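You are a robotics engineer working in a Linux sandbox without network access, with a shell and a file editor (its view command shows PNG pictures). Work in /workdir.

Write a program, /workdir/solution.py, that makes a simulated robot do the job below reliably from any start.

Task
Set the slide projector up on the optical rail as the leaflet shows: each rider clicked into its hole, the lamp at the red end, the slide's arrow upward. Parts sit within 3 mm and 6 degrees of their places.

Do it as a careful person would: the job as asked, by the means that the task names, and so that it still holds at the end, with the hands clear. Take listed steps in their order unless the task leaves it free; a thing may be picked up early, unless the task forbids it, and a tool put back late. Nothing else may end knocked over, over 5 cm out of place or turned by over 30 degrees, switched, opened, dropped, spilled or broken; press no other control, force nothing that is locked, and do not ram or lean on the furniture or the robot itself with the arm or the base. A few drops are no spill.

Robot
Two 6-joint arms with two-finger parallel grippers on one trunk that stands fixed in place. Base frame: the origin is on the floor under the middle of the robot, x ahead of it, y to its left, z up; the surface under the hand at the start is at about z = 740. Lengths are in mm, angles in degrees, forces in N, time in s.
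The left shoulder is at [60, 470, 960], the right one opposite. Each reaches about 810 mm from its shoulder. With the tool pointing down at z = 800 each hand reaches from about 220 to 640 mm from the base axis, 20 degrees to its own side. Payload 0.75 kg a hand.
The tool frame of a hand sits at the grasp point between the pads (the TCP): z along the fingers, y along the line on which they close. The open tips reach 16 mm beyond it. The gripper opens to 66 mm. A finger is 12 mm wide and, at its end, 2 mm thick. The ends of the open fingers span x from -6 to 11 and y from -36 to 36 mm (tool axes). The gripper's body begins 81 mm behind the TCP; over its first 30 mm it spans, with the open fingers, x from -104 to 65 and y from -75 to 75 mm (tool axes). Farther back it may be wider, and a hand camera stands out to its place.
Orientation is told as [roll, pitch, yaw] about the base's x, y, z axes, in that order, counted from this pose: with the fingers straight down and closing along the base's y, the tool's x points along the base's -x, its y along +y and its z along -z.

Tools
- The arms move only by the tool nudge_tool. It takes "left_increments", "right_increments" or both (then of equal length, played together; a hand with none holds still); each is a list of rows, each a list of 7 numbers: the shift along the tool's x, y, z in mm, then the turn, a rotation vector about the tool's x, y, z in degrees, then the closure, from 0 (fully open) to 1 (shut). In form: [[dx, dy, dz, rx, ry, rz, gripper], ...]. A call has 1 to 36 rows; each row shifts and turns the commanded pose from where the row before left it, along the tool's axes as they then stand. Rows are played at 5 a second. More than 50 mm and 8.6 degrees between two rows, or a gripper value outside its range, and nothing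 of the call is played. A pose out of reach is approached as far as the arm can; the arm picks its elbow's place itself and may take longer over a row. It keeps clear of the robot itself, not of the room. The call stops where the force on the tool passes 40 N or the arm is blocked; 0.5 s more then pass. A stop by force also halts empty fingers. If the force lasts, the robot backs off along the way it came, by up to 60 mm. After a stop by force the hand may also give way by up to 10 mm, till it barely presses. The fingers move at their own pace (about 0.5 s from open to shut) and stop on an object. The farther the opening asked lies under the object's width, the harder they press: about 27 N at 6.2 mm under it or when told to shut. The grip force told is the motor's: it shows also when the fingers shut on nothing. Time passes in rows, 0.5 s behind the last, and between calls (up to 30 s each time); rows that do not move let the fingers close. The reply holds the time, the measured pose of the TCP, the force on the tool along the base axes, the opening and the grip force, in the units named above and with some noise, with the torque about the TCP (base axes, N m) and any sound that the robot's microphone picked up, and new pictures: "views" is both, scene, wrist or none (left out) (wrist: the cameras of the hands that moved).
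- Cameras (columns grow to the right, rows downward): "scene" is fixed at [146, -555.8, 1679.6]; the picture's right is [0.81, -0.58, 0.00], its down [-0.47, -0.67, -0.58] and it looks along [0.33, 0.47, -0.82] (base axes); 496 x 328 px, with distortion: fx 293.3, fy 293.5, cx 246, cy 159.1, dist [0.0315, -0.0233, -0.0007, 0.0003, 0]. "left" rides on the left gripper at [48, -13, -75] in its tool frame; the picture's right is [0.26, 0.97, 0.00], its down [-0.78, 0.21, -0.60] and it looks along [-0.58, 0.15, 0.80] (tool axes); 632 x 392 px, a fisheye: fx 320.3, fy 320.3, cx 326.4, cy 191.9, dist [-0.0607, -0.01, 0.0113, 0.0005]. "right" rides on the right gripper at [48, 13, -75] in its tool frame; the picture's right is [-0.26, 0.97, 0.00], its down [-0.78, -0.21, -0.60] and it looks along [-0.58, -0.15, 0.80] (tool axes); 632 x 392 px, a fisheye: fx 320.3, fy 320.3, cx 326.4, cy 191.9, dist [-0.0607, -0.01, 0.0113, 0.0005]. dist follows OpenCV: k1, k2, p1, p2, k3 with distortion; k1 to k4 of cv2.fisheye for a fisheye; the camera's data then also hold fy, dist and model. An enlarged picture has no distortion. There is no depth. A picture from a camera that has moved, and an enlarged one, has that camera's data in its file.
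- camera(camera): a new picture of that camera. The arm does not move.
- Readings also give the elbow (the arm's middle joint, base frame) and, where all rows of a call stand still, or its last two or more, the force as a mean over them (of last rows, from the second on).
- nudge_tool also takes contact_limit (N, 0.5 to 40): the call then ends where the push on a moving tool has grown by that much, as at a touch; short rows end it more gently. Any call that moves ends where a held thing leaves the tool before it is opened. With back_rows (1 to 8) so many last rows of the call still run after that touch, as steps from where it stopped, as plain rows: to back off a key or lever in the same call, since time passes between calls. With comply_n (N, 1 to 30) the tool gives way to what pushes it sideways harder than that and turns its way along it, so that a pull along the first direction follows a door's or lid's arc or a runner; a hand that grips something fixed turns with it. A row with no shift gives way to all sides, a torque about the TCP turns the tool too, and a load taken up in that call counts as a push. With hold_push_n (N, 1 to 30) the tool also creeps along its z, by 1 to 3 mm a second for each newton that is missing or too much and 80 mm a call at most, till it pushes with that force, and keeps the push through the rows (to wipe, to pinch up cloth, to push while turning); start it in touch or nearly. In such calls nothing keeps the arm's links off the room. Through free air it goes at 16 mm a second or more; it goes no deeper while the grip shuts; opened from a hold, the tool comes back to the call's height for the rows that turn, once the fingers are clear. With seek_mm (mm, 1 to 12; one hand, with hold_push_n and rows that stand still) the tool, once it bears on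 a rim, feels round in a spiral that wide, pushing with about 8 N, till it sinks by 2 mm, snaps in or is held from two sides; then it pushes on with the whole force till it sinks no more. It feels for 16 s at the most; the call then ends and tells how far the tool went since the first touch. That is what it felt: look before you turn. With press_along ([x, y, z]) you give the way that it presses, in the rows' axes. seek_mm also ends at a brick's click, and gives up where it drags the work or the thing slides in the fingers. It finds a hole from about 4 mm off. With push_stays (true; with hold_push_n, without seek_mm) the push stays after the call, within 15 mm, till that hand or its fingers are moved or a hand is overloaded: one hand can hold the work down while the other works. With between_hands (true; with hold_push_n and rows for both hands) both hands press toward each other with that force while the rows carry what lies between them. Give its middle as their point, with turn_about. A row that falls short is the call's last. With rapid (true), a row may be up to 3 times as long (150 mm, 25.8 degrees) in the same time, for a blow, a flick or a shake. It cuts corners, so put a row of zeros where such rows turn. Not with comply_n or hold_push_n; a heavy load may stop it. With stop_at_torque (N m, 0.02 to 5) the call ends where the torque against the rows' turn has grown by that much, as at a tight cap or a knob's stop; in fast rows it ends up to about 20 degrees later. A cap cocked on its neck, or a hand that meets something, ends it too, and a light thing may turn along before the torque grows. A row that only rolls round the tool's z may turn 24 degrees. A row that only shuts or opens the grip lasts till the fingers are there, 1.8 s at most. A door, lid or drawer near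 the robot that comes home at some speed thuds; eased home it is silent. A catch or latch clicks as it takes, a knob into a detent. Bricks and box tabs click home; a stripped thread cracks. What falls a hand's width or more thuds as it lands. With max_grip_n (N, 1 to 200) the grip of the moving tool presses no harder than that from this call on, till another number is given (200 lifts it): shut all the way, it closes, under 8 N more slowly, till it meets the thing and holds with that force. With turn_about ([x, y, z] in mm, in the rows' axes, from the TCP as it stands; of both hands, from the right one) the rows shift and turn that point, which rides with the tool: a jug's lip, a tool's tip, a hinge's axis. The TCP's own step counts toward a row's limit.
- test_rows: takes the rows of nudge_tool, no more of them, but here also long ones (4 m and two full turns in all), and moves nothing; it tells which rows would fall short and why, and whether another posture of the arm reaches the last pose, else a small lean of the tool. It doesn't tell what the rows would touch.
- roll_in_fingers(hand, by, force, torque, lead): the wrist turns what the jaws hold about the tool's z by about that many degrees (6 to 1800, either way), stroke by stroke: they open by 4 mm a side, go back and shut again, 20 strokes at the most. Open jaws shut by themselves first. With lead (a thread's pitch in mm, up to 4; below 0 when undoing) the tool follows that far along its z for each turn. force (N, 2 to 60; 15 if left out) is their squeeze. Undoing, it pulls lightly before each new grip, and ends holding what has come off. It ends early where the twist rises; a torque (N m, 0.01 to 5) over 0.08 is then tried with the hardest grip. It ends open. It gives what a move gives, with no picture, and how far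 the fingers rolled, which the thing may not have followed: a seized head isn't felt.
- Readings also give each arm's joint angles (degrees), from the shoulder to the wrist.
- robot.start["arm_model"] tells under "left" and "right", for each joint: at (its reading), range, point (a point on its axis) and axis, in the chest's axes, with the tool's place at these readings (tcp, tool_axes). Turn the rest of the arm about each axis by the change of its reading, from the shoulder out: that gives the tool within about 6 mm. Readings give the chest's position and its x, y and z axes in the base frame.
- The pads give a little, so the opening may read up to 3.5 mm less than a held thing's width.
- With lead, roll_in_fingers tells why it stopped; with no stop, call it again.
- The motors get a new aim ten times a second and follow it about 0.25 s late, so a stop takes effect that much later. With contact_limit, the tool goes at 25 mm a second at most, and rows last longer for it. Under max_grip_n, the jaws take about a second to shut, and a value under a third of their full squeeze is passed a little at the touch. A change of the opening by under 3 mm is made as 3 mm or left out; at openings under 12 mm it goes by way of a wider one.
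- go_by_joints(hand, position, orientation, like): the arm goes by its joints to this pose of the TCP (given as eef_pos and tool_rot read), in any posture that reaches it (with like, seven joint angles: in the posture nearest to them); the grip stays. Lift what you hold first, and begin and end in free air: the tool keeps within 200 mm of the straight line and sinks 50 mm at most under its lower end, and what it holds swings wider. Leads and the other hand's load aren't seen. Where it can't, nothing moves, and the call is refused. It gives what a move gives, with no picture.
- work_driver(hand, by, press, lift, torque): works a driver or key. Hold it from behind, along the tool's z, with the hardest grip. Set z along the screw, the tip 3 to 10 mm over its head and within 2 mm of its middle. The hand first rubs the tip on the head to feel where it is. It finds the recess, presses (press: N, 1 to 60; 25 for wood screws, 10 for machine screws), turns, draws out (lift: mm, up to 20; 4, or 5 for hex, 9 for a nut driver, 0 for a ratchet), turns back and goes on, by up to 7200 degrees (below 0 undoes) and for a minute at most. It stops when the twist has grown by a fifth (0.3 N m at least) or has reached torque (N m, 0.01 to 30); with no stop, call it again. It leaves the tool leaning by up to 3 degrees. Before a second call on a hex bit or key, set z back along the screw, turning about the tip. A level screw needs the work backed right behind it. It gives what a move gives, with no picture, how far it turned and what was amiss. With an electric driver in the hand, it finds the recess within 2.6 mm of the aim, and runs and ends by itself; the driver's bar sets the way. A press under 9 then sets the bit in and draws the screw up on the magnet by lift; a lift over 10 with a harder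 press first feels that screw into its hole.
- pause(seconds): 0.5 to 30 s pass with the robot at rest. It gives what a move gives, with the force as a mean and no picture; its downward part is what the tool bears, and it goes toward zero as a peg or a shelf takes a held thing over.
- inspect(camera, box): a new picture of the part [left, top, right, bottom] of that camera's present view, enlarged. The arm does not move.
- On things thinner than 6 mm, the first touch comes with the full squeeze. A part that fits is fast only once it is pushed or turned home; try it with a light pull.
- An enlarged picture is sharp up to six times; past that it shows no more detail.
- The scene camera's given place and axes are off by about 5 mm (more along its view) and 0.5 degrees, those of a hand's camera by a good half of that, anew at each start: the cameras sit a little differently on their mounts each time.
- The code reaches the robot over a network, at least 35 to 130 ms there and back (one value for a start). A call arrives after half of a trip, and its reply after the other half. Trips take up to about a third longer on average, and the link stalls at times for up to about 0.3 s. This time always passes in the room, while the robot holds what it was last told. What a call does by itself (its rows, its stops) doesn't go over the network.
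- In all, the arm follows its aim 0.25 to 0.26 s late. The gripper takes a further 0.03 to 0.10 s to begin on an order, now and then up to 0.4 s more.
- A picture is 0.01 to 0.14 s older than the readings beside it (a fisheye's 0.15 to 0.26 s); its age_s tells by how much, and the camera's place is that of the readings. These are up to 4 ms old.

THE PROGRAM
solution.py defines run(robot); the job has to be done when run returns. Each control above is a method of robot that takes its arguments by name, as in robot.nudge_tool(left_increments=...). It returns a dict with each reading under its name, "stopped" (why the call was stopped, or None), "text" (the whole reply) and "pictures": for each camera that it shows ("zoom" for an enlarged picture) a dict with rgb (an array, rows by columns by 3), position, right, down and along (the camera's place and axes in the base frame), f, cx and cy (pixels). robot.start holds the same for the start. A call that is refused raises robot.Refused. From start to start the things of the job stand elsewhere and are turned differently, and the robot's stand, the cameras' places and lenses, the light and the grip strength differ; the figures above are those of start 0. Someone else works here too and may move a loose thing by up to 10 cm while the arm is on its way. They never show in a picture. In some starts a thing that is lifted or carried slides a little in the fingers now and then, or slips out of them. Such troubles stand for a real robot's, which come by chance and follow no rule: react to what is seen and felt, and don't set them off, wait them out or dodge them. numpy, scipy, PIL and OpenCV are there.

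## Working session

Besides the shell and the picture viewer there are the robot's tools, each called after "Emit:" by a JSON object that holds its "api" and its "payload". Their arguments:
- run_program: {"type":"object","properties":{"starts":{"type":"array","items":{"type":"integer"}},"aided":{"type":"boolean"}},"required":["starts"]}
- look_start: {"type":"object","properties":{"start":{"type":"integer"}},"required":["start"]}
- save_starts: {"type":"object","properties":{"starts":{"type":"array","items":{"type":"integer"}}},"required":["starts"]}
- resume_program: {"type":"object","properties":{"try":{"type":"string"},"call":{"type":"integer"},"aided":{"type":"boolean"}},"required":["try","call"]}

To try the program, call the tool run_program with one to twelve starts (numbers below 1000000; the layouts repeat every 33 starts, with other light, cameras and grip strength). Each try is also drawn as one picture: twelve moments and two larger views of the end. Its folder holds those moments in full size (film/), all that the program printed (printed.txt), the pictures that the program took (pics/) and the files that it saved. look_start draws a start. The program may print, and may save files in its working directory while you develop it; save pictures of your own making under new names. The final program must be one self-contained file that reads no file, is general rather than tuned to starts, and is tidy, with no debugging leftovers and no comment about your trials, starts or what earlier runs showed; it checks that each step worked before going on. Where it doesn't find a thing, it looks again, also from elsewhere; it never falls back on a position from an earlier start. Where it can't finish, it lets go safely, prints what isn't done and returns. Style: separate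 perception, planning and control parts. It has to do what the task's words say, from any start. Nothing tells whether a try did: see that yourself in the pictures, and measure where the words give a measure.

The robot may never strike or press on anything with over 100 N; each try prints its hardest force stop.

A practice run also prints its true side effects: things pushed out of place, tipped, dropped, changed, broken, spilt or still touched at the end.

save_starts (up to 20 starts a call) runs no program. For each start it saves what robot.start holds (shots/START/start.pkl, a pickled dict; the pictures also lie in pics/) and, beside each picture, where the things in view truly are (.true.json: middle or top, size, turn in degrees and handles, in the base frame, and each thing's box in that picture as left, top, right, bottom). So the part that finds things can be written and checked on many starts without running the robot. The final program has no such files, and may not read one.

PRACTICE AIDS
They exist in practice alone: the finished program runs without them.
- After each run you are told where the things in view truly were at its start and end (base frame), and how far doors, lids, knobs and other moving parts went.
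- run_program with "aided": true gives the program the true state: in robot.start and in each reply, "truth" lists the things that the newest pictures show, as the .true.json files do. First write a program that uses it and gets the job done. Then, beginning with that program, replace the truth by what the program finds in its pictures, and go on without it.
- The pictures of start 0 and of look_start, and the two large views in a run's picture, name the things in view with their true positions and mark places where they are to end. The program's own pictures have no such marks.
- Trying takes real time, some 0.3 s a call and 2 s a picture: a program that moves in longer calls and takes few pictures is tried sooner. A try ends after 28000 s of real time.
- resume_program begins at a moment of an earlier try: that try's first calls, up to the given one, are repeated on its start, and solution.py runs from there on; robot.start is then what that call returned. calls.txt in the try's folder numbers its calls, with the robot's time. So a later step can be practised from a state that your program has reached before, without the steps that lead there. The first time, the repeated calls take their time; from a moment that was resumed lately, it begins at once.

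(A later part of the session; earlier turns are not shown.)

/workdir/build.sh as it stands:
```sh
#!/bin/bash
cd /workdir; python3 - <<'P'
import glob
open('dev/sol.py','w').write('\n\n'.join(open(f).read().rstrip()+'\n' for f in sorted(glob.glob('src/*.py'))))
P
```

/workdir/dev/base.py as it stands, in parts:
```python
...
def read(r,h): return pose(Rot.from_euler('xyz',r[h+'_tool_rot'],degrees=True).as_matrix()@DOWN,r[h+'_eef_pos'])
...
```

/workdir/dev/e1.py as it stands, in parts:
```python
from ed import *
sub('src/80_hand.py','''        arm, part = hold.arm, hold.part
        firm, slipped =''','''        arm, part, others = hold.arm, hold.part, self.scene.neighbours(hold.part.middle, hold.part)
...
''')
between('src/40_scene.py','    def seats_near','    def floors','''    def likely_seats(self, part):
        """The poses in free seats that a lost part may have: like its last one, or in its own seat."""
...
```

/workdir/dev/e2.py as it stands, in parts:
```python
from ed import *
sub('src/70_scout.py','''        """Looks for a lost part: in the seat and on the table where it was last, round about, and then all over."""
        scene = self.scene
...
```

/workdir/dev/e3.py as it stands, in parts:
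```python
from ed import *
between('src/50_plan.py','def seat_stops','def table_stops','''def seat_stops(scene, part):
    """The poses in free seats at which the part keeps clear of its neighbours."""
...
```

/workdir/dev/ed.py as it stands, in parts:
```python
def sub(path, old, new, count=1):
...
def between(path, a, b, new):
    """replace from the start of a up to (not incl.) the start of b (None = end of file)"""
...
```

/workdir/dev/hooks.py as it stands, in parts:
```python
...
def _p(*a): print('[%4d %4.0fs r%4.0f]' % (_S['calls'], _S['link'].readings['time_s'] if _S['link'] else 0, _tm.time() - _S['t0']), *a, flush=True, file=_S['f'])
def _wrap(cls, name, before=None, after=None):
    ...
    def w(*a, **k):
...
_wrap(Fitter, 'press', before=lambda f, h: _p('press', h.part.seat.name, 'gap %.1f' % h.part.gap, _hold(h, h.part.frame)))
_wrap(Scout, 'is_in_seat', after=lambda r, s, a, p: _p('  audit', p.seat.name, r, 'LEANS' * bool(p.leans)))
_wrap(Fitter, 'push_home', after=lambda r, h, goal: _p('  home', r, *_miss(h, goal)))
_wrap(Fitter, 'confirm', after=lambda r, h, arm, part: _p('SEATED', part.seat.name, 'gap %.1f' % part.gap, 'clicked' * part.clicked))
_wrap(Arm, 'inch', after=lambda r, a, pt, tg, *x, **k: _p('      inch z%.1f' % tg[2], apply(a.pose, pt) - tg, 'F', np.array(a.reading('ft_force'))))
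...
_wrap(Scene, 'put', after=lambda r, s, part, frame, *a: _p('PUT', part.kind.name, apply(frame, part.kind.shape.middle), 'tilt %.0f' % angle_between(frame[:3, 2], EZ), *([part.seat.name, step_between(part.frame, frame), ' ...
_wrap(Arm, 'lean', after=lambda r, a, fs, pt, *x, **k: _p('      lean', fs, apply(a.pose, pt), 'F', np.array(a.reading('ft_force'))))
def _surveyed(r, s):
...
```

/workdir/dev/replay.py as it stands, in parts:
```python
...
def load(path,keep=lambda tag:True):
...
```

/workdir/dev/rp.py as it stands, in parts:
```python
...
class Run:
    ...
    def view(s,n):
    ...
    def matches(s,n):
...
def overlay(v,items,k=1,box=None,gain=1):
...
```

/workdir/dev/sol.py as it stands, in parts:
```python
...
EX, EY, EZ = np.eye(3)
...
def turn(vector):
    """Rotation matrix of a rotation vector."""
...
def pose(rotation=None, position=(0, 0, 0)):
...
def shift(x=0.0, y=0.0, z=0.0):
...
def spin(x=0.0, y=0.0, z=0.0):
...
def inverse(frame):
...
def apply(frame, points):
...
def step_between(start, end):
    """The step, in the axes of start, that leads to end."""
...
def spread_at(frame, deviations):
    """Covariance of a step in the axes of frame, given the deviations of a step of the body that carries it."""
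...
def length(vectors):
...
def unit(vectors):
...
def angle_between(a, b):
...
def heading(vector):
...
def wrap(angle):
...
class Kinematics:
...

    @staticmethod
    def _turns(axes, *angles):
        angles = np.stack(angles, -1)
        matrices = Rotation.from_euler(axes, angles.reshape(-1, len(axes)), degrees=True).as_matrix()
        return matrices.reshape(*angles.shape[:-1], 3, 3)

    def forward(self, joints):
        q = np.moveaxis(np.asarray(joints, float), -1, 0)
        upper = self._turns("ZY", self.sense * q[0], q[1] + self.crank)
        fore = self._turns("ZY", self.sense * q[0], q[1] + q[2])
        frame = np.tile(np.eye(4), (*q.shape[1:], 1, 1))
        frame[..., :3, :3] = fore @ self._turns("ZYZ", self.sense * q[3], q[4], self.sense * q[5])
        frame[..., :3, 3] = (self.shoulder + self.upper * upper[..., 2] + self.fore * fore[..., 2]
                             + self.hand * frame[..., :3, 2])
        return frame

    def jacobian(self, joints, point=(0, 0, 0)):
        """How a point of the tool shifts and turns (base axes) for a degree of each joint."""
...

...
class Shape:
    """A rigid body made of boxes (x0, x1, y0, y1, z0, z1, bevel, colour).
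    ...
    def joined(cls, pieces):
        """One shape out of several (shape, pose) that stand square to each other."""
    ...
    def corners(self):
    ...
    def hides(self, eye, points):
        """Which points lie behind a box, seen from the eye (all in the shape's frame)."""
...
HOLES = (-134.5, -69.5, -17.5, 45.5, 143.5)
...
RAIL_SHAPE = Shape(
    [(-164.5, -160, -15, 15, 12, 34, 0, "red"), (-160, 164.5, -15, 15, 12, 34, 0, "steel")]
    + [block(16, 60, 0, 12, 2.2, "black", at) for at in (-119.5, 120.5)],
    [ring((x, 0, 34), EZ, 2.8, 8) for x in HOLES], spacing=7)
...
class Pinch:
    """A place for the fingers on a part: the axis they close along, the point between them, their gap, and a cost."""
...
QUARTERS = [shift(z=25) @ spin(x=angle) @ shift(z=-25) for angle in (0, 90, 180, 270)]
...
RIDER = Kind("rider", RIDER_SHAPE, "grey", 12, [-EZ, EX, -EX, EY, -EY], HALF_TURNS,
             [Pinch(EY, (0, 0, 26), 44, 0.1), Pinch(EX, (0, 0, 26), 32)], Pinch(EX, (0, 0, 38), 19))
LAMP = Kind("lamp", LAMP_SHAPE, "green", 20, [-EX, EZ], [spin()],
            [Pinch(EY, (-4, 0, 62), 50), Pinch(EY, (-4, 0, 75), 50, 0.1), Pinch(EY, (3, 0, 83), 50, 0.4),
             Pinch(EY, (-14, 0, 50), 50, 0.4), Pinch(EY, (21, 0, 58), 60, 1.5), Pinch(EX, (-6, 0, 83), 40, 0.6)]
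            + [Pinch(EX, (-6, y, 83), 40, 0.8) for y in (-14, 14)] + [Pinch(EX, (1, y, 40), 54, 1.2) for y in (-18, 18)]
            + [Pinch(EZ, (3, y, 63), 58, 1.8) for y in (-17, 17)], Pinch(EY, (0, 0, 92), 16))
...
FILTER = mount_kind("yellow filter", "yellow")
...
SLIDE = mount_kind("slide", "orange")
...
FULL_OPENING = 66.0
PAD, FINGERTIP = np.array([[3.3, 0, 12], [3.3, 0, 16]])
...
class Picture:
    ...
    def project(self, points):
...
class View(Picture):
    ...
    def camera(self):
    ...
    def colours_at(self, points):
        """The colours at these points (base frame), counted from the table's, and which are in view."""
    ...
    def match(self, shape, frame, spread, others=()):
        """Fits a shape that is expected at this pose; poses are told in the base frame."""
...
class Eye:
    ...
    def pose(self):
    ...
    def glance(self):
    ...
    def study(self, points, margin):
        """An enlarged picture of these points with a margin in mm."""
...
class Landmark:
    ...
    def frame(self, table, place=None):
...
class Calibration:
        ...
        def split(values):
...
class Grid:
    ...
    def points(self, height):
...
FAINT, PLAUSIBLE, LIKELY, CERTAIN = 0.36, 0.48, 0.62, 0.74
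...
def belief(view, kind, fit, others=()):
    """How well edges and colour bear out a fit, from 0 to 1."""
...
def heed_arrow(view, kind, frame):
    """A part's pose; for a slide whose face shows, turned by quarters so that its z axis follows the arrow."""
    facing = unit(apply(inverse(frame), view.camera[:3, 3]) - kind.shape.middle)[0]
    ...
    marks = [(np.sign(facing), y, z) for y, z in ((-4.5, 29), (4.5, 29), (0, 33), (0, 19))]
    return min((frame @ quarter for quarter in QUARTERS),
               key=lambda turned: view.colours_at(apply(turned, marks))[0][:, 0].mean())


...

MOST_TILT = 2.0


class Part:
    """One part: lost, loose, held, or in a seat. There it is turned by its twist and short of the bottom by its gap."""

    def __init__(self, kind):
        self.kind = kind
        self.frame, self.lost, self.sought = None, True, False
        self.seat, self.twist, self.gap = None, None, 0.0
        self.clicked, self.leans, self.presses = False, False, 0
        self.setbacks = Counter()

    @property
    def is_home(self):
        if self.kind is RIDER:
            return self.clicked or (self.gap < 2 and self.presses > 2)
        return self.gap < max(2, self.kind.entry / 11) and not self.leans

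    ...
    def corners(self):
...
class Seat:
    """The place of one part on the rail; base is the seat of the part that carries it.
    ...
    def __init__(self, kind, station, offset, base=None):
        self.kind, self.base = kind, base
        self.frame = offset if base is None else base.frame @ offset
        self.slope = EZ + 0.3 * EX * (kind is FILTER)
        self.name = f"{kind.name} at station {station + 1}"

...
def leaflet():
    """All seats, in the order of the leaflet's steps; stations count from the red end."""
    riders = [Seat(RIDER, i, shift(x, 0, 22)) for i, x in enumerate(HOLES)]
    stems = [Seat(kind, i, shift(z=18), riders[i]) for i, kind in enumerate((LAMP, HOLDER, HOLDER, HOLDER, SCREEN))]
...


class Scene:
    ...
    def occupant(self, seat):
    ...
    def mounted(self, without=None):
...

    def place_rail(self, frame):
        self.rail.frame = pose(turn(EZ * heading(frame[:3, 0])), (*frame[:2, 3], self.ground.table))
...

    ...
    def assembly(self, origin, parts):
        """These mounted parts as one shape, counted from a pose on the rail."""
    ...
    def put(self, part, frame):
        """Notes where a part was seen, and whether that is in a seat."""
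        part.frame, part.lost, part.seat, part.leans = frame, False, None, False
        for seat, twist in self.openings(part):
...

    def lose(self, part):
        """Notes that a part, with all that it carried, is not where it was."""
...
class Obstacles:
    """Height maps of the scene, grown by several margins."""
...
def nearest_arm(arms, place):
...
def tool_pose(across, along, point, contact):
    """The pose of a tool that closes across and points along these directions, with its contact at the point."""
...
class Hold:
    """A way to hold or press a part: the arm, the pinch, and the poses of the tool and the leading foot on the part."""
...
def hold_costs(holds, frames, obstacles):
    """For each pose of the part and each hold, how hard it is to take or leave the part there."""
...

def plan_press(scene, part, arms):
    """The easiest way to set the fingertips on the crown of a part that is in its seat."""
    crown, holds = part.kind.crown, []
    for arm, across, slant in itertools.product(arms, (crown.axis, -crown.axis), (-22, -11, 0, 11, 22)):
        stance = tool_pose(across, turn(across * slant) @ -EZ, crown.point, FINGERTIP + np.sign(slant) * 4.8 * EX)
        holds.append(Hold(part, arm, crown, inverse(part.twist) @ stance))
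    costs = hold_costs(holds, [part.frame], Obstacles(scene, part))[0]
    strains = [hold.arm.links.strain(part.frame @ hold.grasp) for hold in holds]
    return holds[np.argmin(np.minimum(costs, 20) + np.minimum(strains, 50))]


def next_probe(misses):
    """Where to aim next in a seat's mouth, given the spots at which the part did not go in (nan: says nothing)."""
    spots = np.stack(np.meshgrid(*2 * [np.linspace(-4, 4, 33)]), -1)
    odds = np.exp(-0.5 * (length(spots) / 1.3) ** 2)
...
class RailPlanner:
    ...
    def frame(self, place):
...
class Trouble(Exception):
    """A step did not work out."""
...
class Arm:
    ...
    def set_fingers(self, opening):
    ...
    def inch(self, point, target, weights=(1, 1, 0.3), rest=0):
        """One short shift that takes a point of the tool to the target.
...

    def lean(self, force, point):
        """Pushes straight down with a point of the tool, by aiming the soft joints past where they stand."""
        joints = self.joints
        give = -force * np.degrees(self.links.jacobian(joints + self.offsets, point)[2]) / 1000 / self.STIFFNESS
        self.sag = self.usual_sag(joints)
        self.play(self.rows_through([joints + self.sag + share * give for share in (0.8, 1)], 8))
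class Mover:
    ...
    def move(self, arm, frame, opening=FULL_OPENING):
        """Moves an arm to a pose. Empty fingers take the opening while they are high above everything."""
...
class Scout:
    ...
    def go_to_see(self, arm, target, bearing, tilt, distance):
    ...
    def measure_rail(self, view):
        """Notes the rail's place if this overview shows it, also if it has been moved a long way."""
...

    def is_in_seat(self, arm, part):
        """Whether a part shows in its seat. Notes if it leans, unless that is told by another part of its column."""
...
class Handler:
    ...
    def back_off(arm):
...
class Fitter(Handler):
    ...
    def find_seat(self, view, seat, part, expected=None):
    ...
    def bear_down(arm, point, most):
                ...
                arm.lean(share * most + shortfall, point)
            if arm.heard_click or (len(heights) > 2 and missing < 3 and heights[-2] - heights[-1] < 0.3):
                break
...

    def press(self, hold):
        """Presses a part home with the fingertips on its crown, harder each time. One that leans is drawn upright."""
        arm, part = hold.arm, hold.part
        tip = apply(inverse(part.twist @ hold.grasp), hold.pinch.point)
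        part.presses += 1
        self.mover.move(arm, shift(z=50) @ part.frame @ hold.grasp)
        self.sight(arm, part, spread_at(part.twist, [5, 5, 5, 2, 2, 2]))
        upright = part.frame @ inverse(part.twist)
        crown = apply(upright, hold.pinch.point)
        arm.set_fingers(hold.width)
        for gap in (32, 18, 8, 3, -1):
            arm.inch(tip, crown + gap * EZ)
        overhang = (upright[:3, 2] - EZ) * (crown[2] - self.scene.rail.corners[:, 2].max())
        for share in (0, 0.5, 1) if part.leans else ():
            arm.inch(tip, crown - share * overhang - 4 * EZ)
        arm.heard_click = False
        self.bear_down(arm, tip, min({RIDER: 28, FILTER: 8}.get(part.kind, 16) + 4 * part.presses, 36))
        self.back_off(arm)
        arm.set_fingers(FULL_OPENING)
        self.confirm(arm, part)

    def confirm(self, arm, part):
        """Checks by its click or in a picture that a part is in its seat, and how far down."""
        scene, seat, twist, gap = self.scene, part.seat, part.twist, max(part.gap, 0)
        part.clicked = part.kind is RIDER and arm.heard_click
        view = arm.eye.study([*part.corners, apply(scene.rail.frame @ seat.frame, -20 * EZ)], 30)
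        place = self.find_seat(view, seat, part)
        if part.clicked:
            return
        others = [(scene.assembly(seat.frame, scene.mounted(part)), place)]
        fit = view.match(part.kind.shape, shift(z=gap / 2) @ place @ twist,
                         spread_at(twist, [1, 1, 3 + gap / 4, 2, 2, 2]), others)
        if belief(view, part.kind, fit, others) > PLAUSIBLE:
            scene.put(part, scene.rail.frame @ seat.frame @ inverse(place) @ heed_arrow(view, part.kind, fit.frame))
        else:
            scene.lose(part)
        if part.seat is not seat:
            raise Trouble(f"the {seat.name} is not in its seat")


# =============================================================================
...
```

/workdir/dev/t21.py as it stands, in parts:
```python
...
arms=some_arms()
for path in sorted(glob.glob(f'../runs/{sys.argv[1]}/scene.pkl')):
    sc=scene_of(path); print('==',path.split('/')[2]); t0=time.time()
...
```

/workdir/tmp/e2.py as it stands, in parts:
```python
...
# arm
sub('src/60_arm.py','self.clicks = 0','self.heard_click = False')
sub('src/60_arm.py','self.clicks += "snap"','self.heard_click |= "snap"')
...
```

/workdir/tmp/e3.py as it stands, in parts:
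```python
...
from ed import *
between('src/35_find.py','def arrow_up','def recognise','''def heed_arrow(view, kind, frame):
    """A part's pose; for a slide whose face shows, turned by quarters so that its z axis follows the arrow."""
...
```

```bash
cd /workdir/dev; cat > t35.py <<'E'
from rp import *
import re
seats=leaflet()
def column(i):
    ss=[s for s in seats if s.name.endswith(str(i+1))]; piv=shift(HOLES[i],0,34)
    return Shape.joined([(s.kind.shape,inverse(piv)@s.frame) for s in ss]),piv
cols=[column(i) for i in range(5)]
ims=[]
for d in sorted(glob.glob(f'../runs/{sys.argv[1]}')):
    R=Run(d.split('/')[2]); L=open(d+'/dbg.txt').read().split('\n')
    idx=[i for i,l in enumerate(L) if 'audit' in l]
    if not idx: continue
    n=[int(re.search(r'#(\d+)',l)[1]) for l in L[:idx[-1]] if re.search(r'match #\d+ rail sup',l)][-1]
    end=next((l for l in L if 'TRUE END' in l),'')
    v=R.view(n); A=R.matches(n)[-1]; F=A.fit
    print(d[-3:],'eye',apply(inverse(F),v.camera[:3,3]).round(),'rail tilt',step_between(pose(turn(EZ*heading(F[:3,0])),F[:3,3]),F)[3:5])
    items=[]
    for i,(sh,piv) in enumerate(cols):
        O=[(RAIL_SHAPE,F)]+[(s,F@p) for j,(s,p) in enumerate(cols) if j!=i]
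        f=v.match(sh,F@piv,[1,1,1,3,3,1],O); s=step_between(F@piv,f.frame)
        sd=np.sqrt(np.diag(np.linalg.inv(f.information+np.diag(1/np.array([1,1,1,3,3,1.])**2))))
        t=re.findall(r'(?:hou|len|sli|scr)%d \[(.*?)\] t(\d+)'%(i+1),end)
        top=apply(inverse(F@piv)@f.frame,(0,0,73))-(0,0,73)
        print('   ',i+1,'lean xy',np.array([s[4],-s[3]]),'sd',sd[[4,3]],'top',top,'sup %.2f'%f.support,f.count,t); items.append((sh,f.frame,O))
    ims.append(overlay(v,items))
cv2.imwrite('../tmp/a.png',np.vstack([np.hstack(ims[:2]),np.hstack(ims[2:4])]))
E
python3 t35.py '028*' | cut -c1-140
```

```text
165 eye [ -17. -206.  310.] rail tilt [-0.46  0.32]
    1 lean xy [7.9  0.52] sd [0.48 1.61] top [ 9.34  0.76 -0.52] sup 0.54 90 [(' 7.5 -0.2  1. ', '7')]
    2 lean xy [0.33 0.2 ] sd [0.25 0.42] top [-0.05  0.1  -0.36] sup 0.59 227 []
    3 lean xy [ 0.09 -0.65] sd [0.27 0.4 ] top [ 0.57 -0.93 -0.29] sup 0.67 169 [(' 0.5 -0.2  0. ', '1')]
    4 lean xy [-0.4   0.07] sd [0.25 0.42] top [-0.66 -0.17 -0.44] sup 0.53 244 []
    5 lean xy [-0.13  0.64] sd [0.89 0.74] top [-0.52  0.33 -0.51] sup 0.59 51 [('-0.5 -0.7  0. ', '1')]
172 eye [ -33. -200.  310.] rail tilt [-0.17 -0.23]
    1 lean xy [-0.54  2.86] sd [1.92 1.89] top [-2.06  3.08  0.17] sup 0.57 33 []
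    2 lean xy [0.66 0.63] sd [0.23 0.38] top [ 0.35  0.74 -0.38] sup 0.71 157 []
    3 lean xy [-2.31 -0.4 ] sd [0.25 0.4 ] top [-2.75 -0.45  0.01] sup 0.70 173 [('-3.5 -0.9  1. ', '2')]
    4 lean xy [ 0.23 -0.1 ] sd [0.28 0.41] top [ 0.36 -0.15 -0.42] sup 0.51 246 []
    5 lean xy [0.15 0.56] sd [0.99 0.74] top [-0.29  0.43 -0.45] sup 0.68 43 []
177 eye [ 141. -152.  308.] rail tilt [-0.17 -0.78]
    1 lean xy [-0.47  0.15] sd [0.43 0.38] top [-0.72  1.75 -1.57] sup 0.58 223 []
    2 lean xy [-0.57  0.24] sd [0.53 0.47] top [-0.78  1.02 -0.16] sup 0.50 209 [('-1.5  1.2  0. ', '1')]
    3 lean xy [-1.   -0.04] sd [0.37 0.38] top [-0.81  0.87 -0.77] sup 0.53 244 [('-1.5  0.8  0. ', '1')]
    4 lean xy [ 0.74 -0.17] sd [0.27 0.34] top [ 1.24  0.59 -0.77] sup 0.52 243 []
    5 lean xy [ 0.67 -0.62] sd [0.16 0.68] top [ 0.6  -0.56 -0.5 ] sup 0.67 139 []
190 eye [ 143. -137.  312.] rail tilt [0.41 0.17]
    1 lean xy [-1.01  0.48] sd [0.44 0.37] top [-1.24  2.06 -1.86] sup 0.60 218 []
    2 lean xy [-0.29 -0.19] sd [0.56 0.4 ] top [-1.06  0.24  0.26] sup 0.53 208 [('-0.5 -1.3  1. ', '1')]
    3 lean xy [-2.15 -0.48] sd [0.38 0.36] top [-3.03  0.18 -0.31] sup 0.53 244 [('-1.5 -1.6  1. ', '2')]
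    4 lean xy [-0.32  0.09] sd [0.26 0.37] top [-0.34  0.69 -0.78] sup 0.50 244 []
    5 lean xy [0.02 0.09] sd [0.13 0.74] top [-0.07  0.14  0.24] sup 0.76 155 []
191 eye [ 120. -163.  312.] rail tilt [ 0.17 -0.11]
    1 lean xy [-0.83  0.35] sd [0.4  0.35] top [-1.15  1.56 -1.15] sup 0.65 231 []
    2 lean xy [-0.46  0.22] sd [0.44 0.39] top [-0.39  0.85 -0.29] sup 0.62 224 []
    3 lean xy [-0.11 -0.08] sd [0.29 0.36] top [-0.19  0.43 -0.56] sup 0.58 247 []
    4 lean xy [-0.11 -0.15] sd [0.27 0.38] top [-0.13  0.41 -0.51] sup 0.50 243 []
    5 lean xy [-0.13  0.71] sd [0.14 0.35] top [0.09 0.93 0.08] sup 0.79 152 [('0.3 0.  0. ', '1')]
192 eye [ 135. -153.  312.] rail tilt [-0.19 -0.04]
    1 lean xy [-1.13  0.02] sd [0.41 0.34] top [-1.29  1.1  -1.15] sup 0.65 226 []
    2 lean xy [-0.74  0.78] sd [0.5  0.43] top [-0.61  1.21 -0.35] sup 0.63 212 []
    3 lean xy [-0.57  0.38] sd [0.31 0.34] top [-0.49  0.87 -0.31] sup 0.63 246 []
    4 lean xy [-0.07  0.16] sd [0.27 0.34] top [-0.13  0.61 -0.42] sup 0.56 243 []
    5 lean xy [-0.44 -0.22] sd [0.14 0.65] top [-0.2  -0.38  0.24] sup 0.73 160 []
193 eye [ 152. -139.  313.] rail tilt [ 0.64 -0.34]
    1 lean xy [-0.16  0.22] sd [0.44 0.36] top [-0.23  1.25 -0.86] sup 0.63 215 [('0.4 0.1 0. ', '1')]
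    2 lean xy [-0.63  0.39] sd [0.58 0.39] top [-0.55  0.75  0.13] sup 0.65 195 []
    3 lean xy [-0.28  0.31] sd [0.37 0.34] top [-0.23  0.55 -0.26] sup 0.60 237 []
    4 lean xy [-0.11 -0.04] sd [0.25 0.32] top [ 0.18  0.46 -0.45] sup 0.62 244 []
    5 lean xy [-0.01  0.03] sd [0.14 0.33] top [-0.14  0.27  0.07] sup 0.80 117 []
194 eye [ 112. -166.  313.] rail tilt [ 0.49 -0.11]
    1 lean xy [-1.5  0.8] sd [0.42 0.4 ] top [-1.9   2.06 -1.3 ] sup 0.62 198 [('-1.5  0.  -0. ', '1')]
    2 lean xy [-1.58  0.02] sd [0.42 0.37] top [-1.66  0.78 -0.18] sup 0.65 230 [('-1.5 -0.4  1. ', '1')]
    3 lean xy [-0.09 -0.2 ] sd [0.29 0.37] top [ 0.07  0.43 -0.52] sup 0.55 250 [('-0.5 -0.6 -0. ', '1')]
    4 lean xy [-0.52  0.15] sd [0.25 0.4 ] top [-0.46  1.07 -0.51] sup 0.54 246 []
    5 lean xy [-0.22  0.16] sd [0.14 0.48] top [ 0.05  0.41 -0.04] sup 0.77 176 []
195 eye [ 136. -155.  311.] rail tilt [-0.33  0.09]
    1 lean xy [-1.31  0.37] sd [0.43 0.35] top [-1.71  1.47 -0.99] sup 0.64 227 []
    2 lean xy [-0.89  0.34] sd [0.48 0.38] top [-0.69  0.85 -0.34] sup 0.65 213 []
    3 lean xy [-0.38  0.68] sd [0.34 0.35] top [-0.39  1.36 -0.01] sup 0.60 246 [('0.5 2.2 1. ', '1')]
    4 lean xy [ 0.17 -0.14] sd [0.27 0.34] top [ 0.11  0.12 -0.63] sup 0.55 242 []
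    5 lean xy [-0.35 -0.22] sd [0.14 0.66] top [-0.31 -0.17  0.08] sup 0.74 160 []
196 eye [ 117. -165.  312.] rail tilt [0.19 0.15]
    1 lean xy [-0.94  0.03] sd [0.42 0.38] top [-1.42  1.38 -1.5 ] sup 0.58 227 []
    2 lean xy [-0.37  0.02] sd [0.46 0.44] top [-0.55  0.98 -0.71] sup 0.53 224 []
    3 lean xy [-0.14 -0.11] sd [0.32 0.4 ] top [-0.74  0.66 -0.35] sup 0.49 250 []
    4 lean xy [-0.19  0.09] sd [0.29 0.37] top [ 0.06  0.95 -0.66] sup 0.48 246 []
    5 lean xy [-0.3   0.58] sd [0.17 0.55] top [0.09 0.75 0.18] sup 0.74 141 []
197 eye [ 132. -154.  310.] rail tilt [ 0.3 -0.3]
    1 lean xy [-1.06  0.3 ] sd [0.43 0.37] top [-1.58  1.58 -1.45] sup 0.63 227 [('-0.5 -0.3 -0. ', '1')]
    2 lean xy [-1.03  0.4 ] sd [0.52 0.43] top [-1.16  0.89 -0.31] sup 0.58 213 [('-1.5 -0.5 -0. ', '1')]
    3 lean xy [-0.12 -0.1 ] sd [0.34 0.35] top [-0.03  0.62 -0.85] sup 0.55 245 [(' 0.5 -0.7 -0. ', '1')]
    4 lean xy [-1.3  0.5] sd [0.27 0.37] top [-1.68  1.19 -0.52] sup 0.54 243 [('-2.5  0.1  1. ', '1')]
    5 lean xy [-0.05  0.5 ] sd [0.16 0.68] top [0.23 0.81 0.41] sup 0.71 130 []
221 eye [ 129. -159.  311.] rail tilt [-0.21  0.11]
    1 lean xy [-1.24  0.58] sd [0.42 0.36] top [-1.47  1.37 -1.08] sup 0.64 204 []
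    2 lean xy [-0.79  0.79] sd [0.45 0.36] top [-0.88  1.4  -0.06] sup 0.68 220 []
    3 lean xy [-0.51  0.25] sd [0.3  0.33] top [-0.44  0.87 -0.26] sup 0.63 247 []
    4 lean xy [-0.06  0.13] sd [0.26 0.33] top [-0.13  0.68 -0.38] sup 0.55 243 []
    5 lean xy [-0.46  0.56] sd [0.15 0.36] top [-0.52  1.01 -0.18] sup 0.81 144 []
```

View /workdir/tmp/a.png

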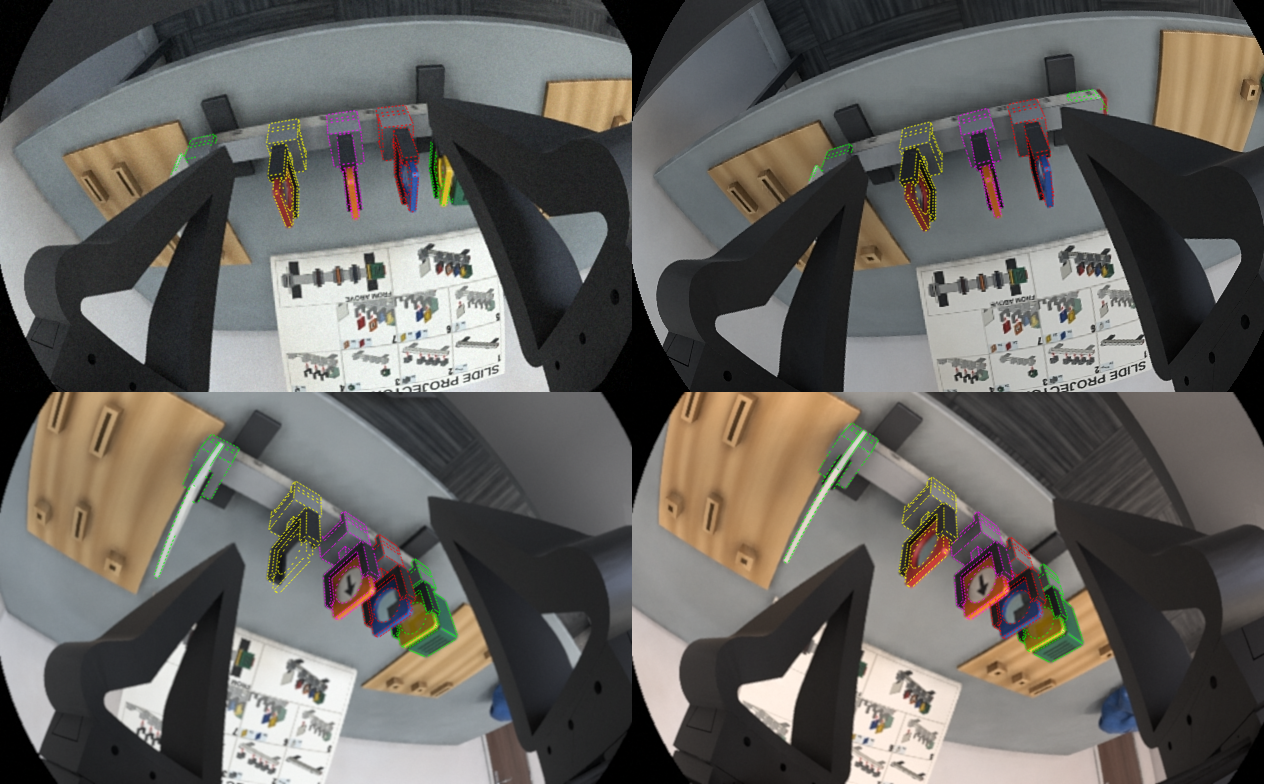

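```bash
cd /workdir/dev; cat > t36.py <<'E'
from rp import *
import re
rows=[];ims=[]
for d in sorted(glob.glob(f'../runs/{sys.argv[1]}')):
    R=Run(d.split('/')[2])
    ns=sorted({e[1] for e in R.log if e[0]=='match' and isinstance(e[2],str) and e[2]=='slide'})
    for n in ns:
        M=[m for m in R.matches(n) if m.name=='slide'][-1]
        if M.support<.5: continue
        v=R.view(n); F=M.fit
        facing=unit(apply(inverse(F),v.camera[:3,3])-SLIDE.shape.middle)[0]
        if abs(facing)<.22: continue
        marks=[(np.sign(facing),y,z) for y,z in ((-4.5,29),(4.5,29),(0,33),(0,19))]
        vals=[];seen=[];hid=[]
        for q in QUARTERS:
            P=apply(F@q,marks); c,s=v.colours_at(P); vals.append(c[:,0].mean()); seen.append(s.mean())
            hid.append(max([0]+[o.hides(apply(inverse(g),v.camera[:3,3]),apply(inverse(g),P)).mean() for o,g in M.others]))
        vals=np.array(vals); o=np.sort(vals)
        rows.append((d[-3:],n,facing,vals.argmin(),o[1]-o[0],min(seen),max(hid)))
        if vals.argmin() or o[1]-o[0]<.15:
            print(d[-3:],n,'facing %.2f'%facing,vals-vals.min(),min(seen),max(hid))
            px=v.project(apply(inverse(v.camera)@F,SLIDE.shape.corners.reshape(-1,3))); c=px.mean(0); h=np.ptp(px,axis=0).max()/2+5
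            im=cv2.getRectSubPix(np.ascontiguousarray(v.rgb[...,::-1]),(int(2*h),int(2*h)),tuple(map(float,c))); im=cv2.resize(im,(200,200)); cv2.putText(im,f'{d[-3:]} {n}',(2,14),0,.5,(0,255,0)); ims.append(im)
print(len(rows),np.percentile([r[4] for r in rows],[1,5,10,50]))
ims=ims[:24]; ims+=[np.zeros((200,200,3),np.uint8)]*(-len(ims)%6)
cv2.imwrite('../tmp/a.png',np.vstack([np.hstack(ims[i:i+6]) for i in range(0,len(ims),6)]))
E
python3 t36.py '02[678]*' | cut -c1-140
```

```text
190 777 facing -0.41 [0.   0.72 0.   0.3 ] 1.0 0
212 [0.5  0.53 0.55 0.65]
```

View /workdir/tmp/a.png

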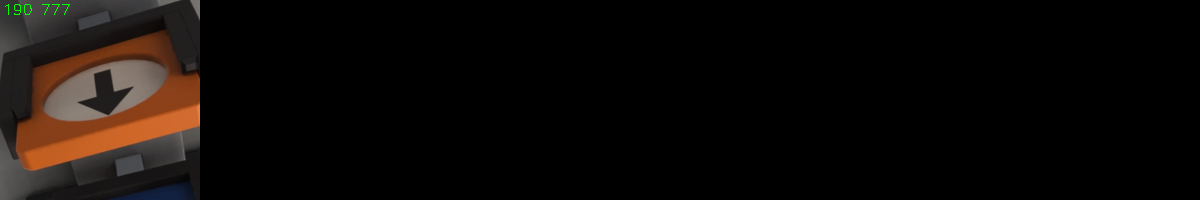

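```bash
cd /workdir/dev; grep -n '#777' ../runs/028_start190/dbg.txt; cat > t37.py <<'E'
from rp import *
R=Run('028_start190'); v=R.view(777); M=R.matches(777)[-1]
cv2.imwrite('../tmp/a.png',cv2.resize(overlay(v,[(M.shape,M.fit,M.others)]),(600,600),interpolation=cv2.INTER_AREA))
E
python3 t37.py
```

```text
1009:[ 777 1032s r1300]     match #777 slide sup 0.60 n 67 col 0.45 [0.3 0.9 2.2 0.1 1.3 0.3]
```

View /workdir/tmp/a.png

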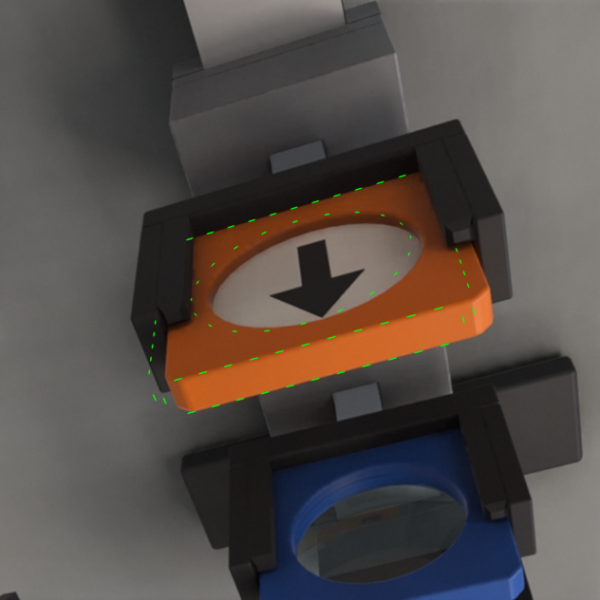

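```bash
cd /workdir; cp -r src tmp/src_028; cat dev/ed.py; cat > tmp/p1.py <<'E'
import sys; sys.path.insert(0,'/workdir/dev')
from ed import *
S='/workdir/src/'
sub(S+'35_find.py','''    return min((frame @ quarter for quarter in QUARTERS),
               key=lambda turned: view.colours_at(apply(turned, marks))[0][:, 0].mean())
''','''    shades = np.array([view.colours_at(apply(frame @ quarter, marks))[0][:, 0].mean() for quarter in QUARTERS])
    return frame @ QUARTERS[shades.argmin()] if np.sum(shades < shades.min() + 0.2) == 1 else frame
''')
sub(S+'35_find.py','for a slide whose face shows,','for a slide whose arrow shows,')
sub(S+'35_find.py','so that its z axis follows the arrow','so that its z axis follows it')
sub(S+'40_scene.py','''MOST_TILT = 2.0


''','')
sub(S+'40_scene.py','''    """One part: lost, loose, held, or in a seat. There it is turned by its twist and short of the bottom by its gap."""
''','''    """One part: lost, loose, held, or in a seat.

    In a seat it is turned by its twist and short of the bottom by its gap, and up is the way that it points.
    """
''')
sub(S+'40_scene.py','''        self.clicked, self.leans, self.presses = False, False, 0
        self.setbacks = Counter()

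''','''        self.clicked, self.up, self.presses = False, EZ, 0
        self.setbacks = Counter()

    @property
    def leans(self):
        return angle_between(self.up, EZ) > (1.3 if self.kind is RIDER else 1.8)

''')
sub(S+'40_scene.py','return self.clicked or (self.gap < 2 and self.presses > 2)','return (self.clicked and not self.leans) or (self.gap < 2 and self.presses > 2)')
sub(S+'40_scene.py','''        self.kind, self.base = kind, base
        self.frame = offset if base is None else base.frame @ offset
''','''        self.kind, self.station, self.base = kind, station, base
        self.hole = shift(HOLES[station], 0, 34)
        self.frame = (self.hole if base is None else base.frame) @ offset
''')
sub(S+'40_scene.py','riders = [Seat(RIDER, i, shift(x, 0, 22)) for i, x in enumerate(HOLES)]','riders = [Seat(RIDER, i, shift(z=-12)) for i in range(len(HOLES))]')
sub(S+'40_scene.py','''    def place_rail(self, frame):''','''    def column(self, station):
        """The parts that stand on each other at a station, from the rider up."""
        return [self.occupant(seat) for seat in self.seats if seat.station == station and self.occupant(seat)]

    def place_rail(self, frame):''')
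sub(S+'40_scene.py','part.frame, part.lost, part.seat, part.leans = frame, False, None, False','part.frame, part.lost, part.seat, part.up = frame, False, None, EZ')
open(S+'40_scene.py','a').write('''

def find_column(view, scene, seat):
    """Fits all the parts at a seat's station as one. Gives the fit, and how they are displaced (base frame)."""
    parts, foot = scene.column(seat.station), scene.rail.frame @ seat.hole
    others = [(part.kind.shape, part.frame) for part in scene.mounted() if part not in parts]
    fit = view.match(scene.assembly(seat.hole, parts), foot, [4, 4, 2, 3, 3, 1.5], others)
    return fit, fit.frame @ inverse(foot)
''')
between(S+'50_plan.py','def plan_press','    costs = hold_costs(holds, [part.frame], Obstacles(scene, part))[0]','''def plan_press(scene, part, arms):
    """The easiest way to set the fingertips on the crown of a part that is in its seat.

    A rider that is down but leans is pressed on its high side, though not so far out that the rail could tip.
    """
    crown, holds = part.kind.crown, []
    if part.kind is RIDER and part.leans and part.gap < 2.5:
        high, hole = unit((EZ - part.up) @ scene.rail.frame[:3, :3] * [1, 1, 0]), part.seat.hole[:3, 3]
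        crown = Pinch(np.cross(EZ, high), np.clip(hole + crown.point + 12 * high, -149, 149) - hole, 12)
    edge = 4.8 if part.kind in (RIDER, LAMP) else 1.5
    for arm, across, slant in itertools.product(arms, (crown.axis, -crown.axis), (-22, -11, 0, 11, 22)):
        stance = tool_pose(across, turn(across * slant) @ -EZ, crown.point, FINGERTIP + np.sign(slant) * edge * EX)
        holds.append(Hold(part, arm, crown, inverse(part.twist) @ stance))
''')
sub(S+'60_arm.py','''    def lean(self, force, point):
        """Pushes straight down with a point of the tool, by aiming the soft joints past where they stand."""
        joints = self.joints
        give = -force * np.degrees(self.links.jacobian(joints + self.offsets, point)[2]) / 1000 / self.STIFFNESS
''','''    def lean(self, force, point, way=-EZ):
        """Pushes with a point of the tool, by aiming the soft joints past where they stand."""
        joints = self.joints
        give = force * way @ np.degrees(self.links.jacobian(joints + self.offsets, point)[:3]) / 1000 / self.STIFFNESS
''')
between(S+'80_hand.py','    @staticmethod\n    def bear_down','            if arm.heard_click or (len','''    @staticmethod
    def bear_down(arm, point, most, spot=None):
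        """Pushes down with up to this force, till something clicks or gives no more. Tells how far it gave.

        Given a spot, the push also draws a little toward it.
        """
        heights, shortfall = [], 0
        for share in (0.45, 0.75, 1, 1, 1, 1):
            way = -EZ if spot is None else np.r_[np.clip((spot - apply(arm.pose, point))[:2] / 25, -0.2, 0.2), -1]
            arm.lean(share * most + shortfall, point, way)
            heights.append(apply(arm.pose, point)[2])
            missing = share * most - arm.push
            if arm.heard_click:
                arm.lean(share * most + shortfall, point, way)
''')
s=open(S+'80_hand.py').read(); s=s[:s.index('    def press(self, hold):')]+'''    def press(self, hold):
        """Presses a part home with the fingertips on its crown, harder each time. One that leans is drawn upright."""
        scene, arm, part = self.scene, hold.arm, hold.part
        tip = apply(inverse(part.twist @ hold.grasp), hold.pinch.point)
        part.presses += 1
        self.mover.move(arm, shift(z=50) @ part.frame @ hold.grasp)
        view = arm.eye.study(np.vstack([piece.corners for piece in scene.column(part.seat.station)]), 15)
        fit, offset = find_column(view, scene, part.seat)
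        if fit.support < PLAUSIBLE:
            scene.lose(scene.rail)
            raise Trouble(f"the {part.seat.name} is not where it was")
        crown = apply(offset @ part.frame @ hold.grasp, tip)
        arm.set_fingers(hold.width)
        for gap in (32, 18, 8, 3, -1):
            arm.inch(tip, crown + gap * EZ)
        overhang = (fit.frame[:3, 2] - EZ) * (crown[2] - fit.frame[2, 3])
        force = {RIDER: 28, FILTER: 8}.get(part.kind, 24 if part.leans else 16) + 4 * part.presses
        arm.heard_click = False
        self.bear_down(arm, tip, min(force, 36), crown - overhang - np.clip(overhang, -2, 2))
        self.back_off(arm)
        arm.set_fingers(FULL_OPENING)
        self.confirm(arm, part)

    def confirm(self, arm, part):
        """Checks by its click or in a picture that a part is in its seat, how far down, and if a rider is level."""
        scene, seat, twist = self.scene, part.seat, part.twist
        if part.kind is RIDER and arm.heard_click:
            part.clicked, part.gap = True, 0
        view = arm.eye.study([*part.corners, apply(scene.rail.frame @ seat.frame, -20 * EZ)], 30)
        place, gap = self.find_seat(view, seat, part), max(part.gap, 0)
        others = [(scene.assembly(seat.frame, scene.mounted(part)), place)]
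        fit = view.match(part.kind.shape, shift(z=gap / 2) @ place @ twist,
                         spread_at(twist, [1, 1, 3 + gap / 4, 2, 2, 2]), others)
        if not part.clicked and belief(view, part.kind, fit, others) > PLAUSIBLE:
            scene.put(part, scene.rail.frame @ seat.frame @ inverse(place) @ heed_arrow(view, part.kind, fit.frame))
        elif not part.clicked:
            scene.lose(part)
        if part.seat is not seat:
            raise Trouble(f"the {seat.name} is not in its seat")
        part.up = fit.frame[:3, 2] if part.kind is RIDER else EZ
'''
open(S+'80_hand.py','w').write(s)
s=open(S+'70_scout.py').read(); s=s[:s.index('    def is_in_seat(self, arm, part):')]+'''    def check_column(self, arm, parts):
        """Checks from beside the rail that the parts at one station are in their seats, and notes how they lean."""
        scene, corners = self.scene, np.vstack([part.corners for part in parts])
        doubted = [part for part in parts if not part.clicked]
        square = wrap(2 * (heading(scene.rail.frame[:3, 1]) - heading(parts[0].middle - arm.links.shoulder))) / 2
        for aside in (25, 55, -20):
            if not doubted:
                return
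            self.go_to_see(arm, corners.mean(0), square - np.sign(square) * aside, 20, 270)
            view = arm.eye.study(corners, 15)
            whole, offset = find_column(view, scene, parts[0].seat)
            frames = {part: offset @ part.frame if part in parts else part.frame for part in scene.mounted()}
            for part in list(doubted):
                others = [(other.kind.shape, frame) for other, frame in frames.items() if other is not part]
                fit = view.match(part.kind.shape, frames[part], spread_at(part.twist, [1, 1, 2, 1, 1, 1]), others)
                if belief(view, part.kind, fit, others) > PLAUSIBLE:
                    doubted.remove(part)
            if whole.support > PLAUSIBLE:
                [part for part in parts if part.kind is not FILTER][-1].up = whole.frame[:3, 2]
        for part in doubted:
            scene.lose(part)

    def audit(self):
        """Measures the rail's place anew with a free hand, and checks that all that was put on it is still there."""
        scene, hold = self.scene, self.mover.hold
        arms = sorted((arm for arm in self.arms if not (hold and hold.arm is arm)),
                      key=lambda arm: arm not in self.mover.away)
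        scene.rail.lost = True
        for arm, bearing in itertools.product(arms, (0, 40, -40)):
            if scene.rail.lost:
                self.go_to_see(arm, scene.rail.middle, bearing, 10, 360)
                self.measure_rail(arm.eye.glance())
        if scene.rail.lost:
            raise Trouble("the rail was not found")
        columns = filter(None, map(scene.column, range(len(HOLES))))
        for parts in sorted(columns, key=lambda parts: length(parts[0].middle - arms[0].links.shoulder)):
            self.check_column(nearest_arm(arms, parts[0].middle), parts)
'''
open(S+'70_scout.py','w').write(s)
H='/workdir/dev/hooks.py'
sub(H,'''_wrap(Scout, 'is_in_seat', after=lambda r, s, a, p: _p('  audit', p.seat.name, r, 'LEANS' * bool(p.leans)))''','''_wrap(Scout, 'check_column', after=lambda r, s, a, ps: _p('  audit', *[(p.kind.name, 'LOST' * p.lost, 'LEANS' * bool(p.leans)) for p in ps]))
_wrap(None, 'find_column', after=lambda r, v, s, seat: _p('  column', seat.station + 1, 'lean', np.degrees(r[0].frame[:3, 2] @ s.rail.frame[:3, :2]), 'sup %.2f' % r[0].support))''')
sub(H,"""'clicked' * part.clicked))""","""'clicked' * part.clicked, 'lean', np.degrees(part.up @ h.scene.rail.frame[:3, :2])))""")
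sub(H,"""_p('      lean', fs, apply""","""_p('      lean %.0f' % fs, *[w[:2] * fs for w in x if w[0]], apply""")
E
python3 tmp/p1.py && ./build.sh && python3 dev/flake.py; grep -n "MOST_TILT\|\.leans" dev/sol.py; sed -n '/^def plan_press/,/^def next_probe/p' dev/sol.py
```

```text
def sub(path, old, new, count=1):
    path='/workdir/'+path; s=open(path).read(); assert s.count(old)>=1,(path,old); open(path,'w').write(s.replace(old,new,count))
def between(path, a, b, new):
    """replace from the start of a up to (not incl.) the start of b (None = end of file)"""
    path='/workdir/'+path; s=open(path).read(); i=s.index(a); j=len(s) if b is None else s.index(b,i+1); open(path,'w').write(s[:i]+new+s[j:])
1074:MOST_TILT = 2.0
1084:        self.clicked, self.leans, self.presses = False, False, 0
1091:        return self.gap < max(2, self.kind.entry / 11) and not self.leans
1224:        part.frame, part.lost, part.seat, part.leans = frame, False, None, False
1928:        part.leans = tilt > MOST_TILT and part.kind not in (RIDER, HOLDER, FILTER)
2240:        for share in (0, 0.5, 1) if part.leans else ():
def plan_press(scene, part, arms):
    """The easiest way to set the fingertips on the crown of a part that is in its seat."""
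    crown, holds = part.kind.crown, []
    for arm, across, slant in itertools.product(arms, (crown.axis, -crown.axis), (-22, -11, 0, 11, 22)):
        stance = tool_pose(across, turn(across * slant) @ -EZ, crown.point, FINGERTIP + np.sign(slant) * 4.8 * EX)
        holds.append(Hold(part, arm, crown, inverse(part.twist) @ stance))
    costs = hold_costs(holds, [part.frame], Obstacles(scene, part))[0]
    strains = [hold.arm.links.strain(part.frame @ hold.grasp) for hold in holds]
    return holds[np.argmin(np.minimum(costs, 20) + np.minimum(strains, 50))]


def next_probe(misses):Traceback (most recent call last):
  File "/workdir/tmp/p1.py", line 4, in <module>
    sub(S+'35_find.py','''    return min((frame @ quarter for quarter in QUARTERS),
    ~~~^^^^^^^^^^^^^^^^^^^^^^^^^^^^^^^^^^^^^^^^^^^^^^^^^^^^^^^^^^^^^^^^^^^^^^^^^^^^
                   key=lambda turned: view.colours_at(apply(turned, marks))[0][:, 0].mean())
                   ^^^^^^^^^^^^^^^^^^^^^^^^^^^^^^^^^^^^^^^^^^^^^^^^^^^^^^^^^^^^^^^^^^^^^^^^^
    ''','''    shades = np.array([view.colours_at(apply(frame @ quarter, marks))[0][:, 0].mean() for quarter in QUARTERS])
    ^^^^^^^^^^^^^^^^^^^^^^^^^^^^^^^^^^^^^^^^^^^^^^^^^^^^^^^^^^^^^^^^^^^^^^^^^^^^^^^^^^^^^^^^^^^^^^^^^^^^^^^^^^^^^^^^^^^^^^
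        return frame @ QUARTERS[shades.argmin()] if np.sum(shades < shades.min() + 0.2) == 1 else frame
        ^^^^^^^^^^^^^^^^^^^^^^^^^^^^^^^^^^^^^^^^^^^^^^^^^^^^^^^^^^^^^^^^^^^^^^^^^^^^^^^^^^^^^^^^^^^^^^^
    ''')
    ^^^^
  File "/workdir/dev/ed.py", line 2, in sub
    path='/workdir/'+path; s=open(path).read(); assert s.count(old)>=1,(path,old); open(path,'w').write(s.replace(old,new,count))
                             ~~~~^^^^^^
FileNotFoundError: [Errno 2] No such file or directory: '/workdir//workdir/src/35_find.py'
```

```bash
cd /workdir; sed -i "s#^S='/workdir/src/'#S='src/'#; s#^H='/workdir/dev/hooks.py'#H='dev/hooks.py'#" tmp/p1.py; python3 tmp/p1.py && ./build.sh && python3 dev/flake.py; grep -n "MOST_TILT\|\.leans" dev/sol.py; awk 'length>120' dev/sol.py
cd dev; cat > t38.py <<'E'
"""find_column on the confirm pictures of an aided run"""
from rp import *
import re
err=[]
for d in sorted(glob.glob(f'../runs/{sys.argv[1]}')):
    R=Run(d.split('/')[2]); L=open(d+'/dbg.txt').read().split('\n')
    sc=Scene(); sc.ground=types.SimpleNamespace(table=pickle.load(open(d+'/scene.pkl','rb'))[0]['table'])
    for i,l in enumerate(L):
        m=re.match(r'\[ *(\d+).*SEATED (.*) gap',l)
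        if not m: continue
        n=int(m[1]); k=[s.name for s in sc.seats].index(m[2]); seat,part=sc.seats[k],sc.parts[k]
        part.seat,part.twist,part.lost,part.clicked=seat,spin(),False,part.kind is RIDER
        v=R.view(n); A=R.matches(n)[0]; sc.place_rail(shift(*np.random.randn(2)*2.5,0)@A.fit@inverse(seat.frame))
        f,o=find_column(v,sc,seat); t=re.search(r'rid%d \[(.*?)\] t(\d+)'%(seat.station+1),L[i+1]); t=int(t[2]) if t else 0
        a=angle_between(f.frame[:3,2],EZ); err.append((a-t,f.support))
        if abs(a-t)>1.2 or f.support<.65 or t>1: print(d[-3:],m[2],'true',t,'%.1f'%a,np.degrees(f.frame[:3,2]@sc.rail.frame[:3,:2]),'sup %.2f'%f.support,f.count)
print(len(err),np.percentile(err,[2,10,50,90,98],axis=0).T)
E
python3 t38.py '028_start1[69][045]'
```

```text
unused ['_']
unknown attrs ['Refused', 'accumulate', 'as_matrix', 'as_rotvec', 'sliding_window_view', 'stride_tricks']
unused local stop_costs {'row'}
long lines [] lines 2499
1094:            return (self.clicked and not self.leans) or (self.gap < 2 and self.presses > 2)
1095:        return self.gap < max(2, self.kind.entry / 11) and not self.leans
1489:    if part.kind is RIDER and part.leans and part.gap < 2.5:
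2280:        force = {RIDER: 28, FILTER: 8}.get(part.kind, 24 if part.leans else 16) + 4 * part.presses
165 lamp at station 1 true 0 1.6 [-1.58 -0.33] sup 0.85 179
165 yellow filter at station 1 true 5 8.6 [8.59 0.32] sup 0.68 192
190 rider at station 2 true 2 2.3 [-2.26 -0.64] sup 0.92 78
190 rider at station 3 true 4 4.6 [-4.27 -1.58] sup 0.91 79
190 rider at station 3 true 3 3.0 [-1.36 -2.63] sup 0.93 76
190 rider at station 3 true 3 2.8 [-1.4  -2.41] sup 0.90 76
190 rider at station 3 true 3 2.6 [-1.39 -2.21] sup 0.93 76
190 lamp at station 1 true 0 1.9 [-1.87 -0.11] sup 0.76 108
190 holder at station 3 true 2 2.3 [-1.56 -1.74] sup 0.92 186
190 slide at station 3 true 2 1.9 [-1.46 -1.21] sup 0.74 201
190 blue lens at station 2 true 2 1.9 [-1.92 -0.21] sup 0.85 173
194 rider at station 1 true 2 1.8 [-1.76 -0.31] sup 0.88 76
194 rider at station 2 true 2 2.7 [-2.5 -1. ] sup 0.89 78
194 lamp at station 1 true 1 1.1 [0.17 1.1 ] sup 0.44 168
195 rider at station 3 true 2 0.8 [0.8  0.06] sup 0.96 44
195 lamp at station 1 true 0 1.3 [-1.27 -0.03] sup 0.82 210
65 [[-0.64 -0.39  0.32  0.71  1.8 ]
 [ 0.68  0.73  0.88  0.93  0.96]]
```

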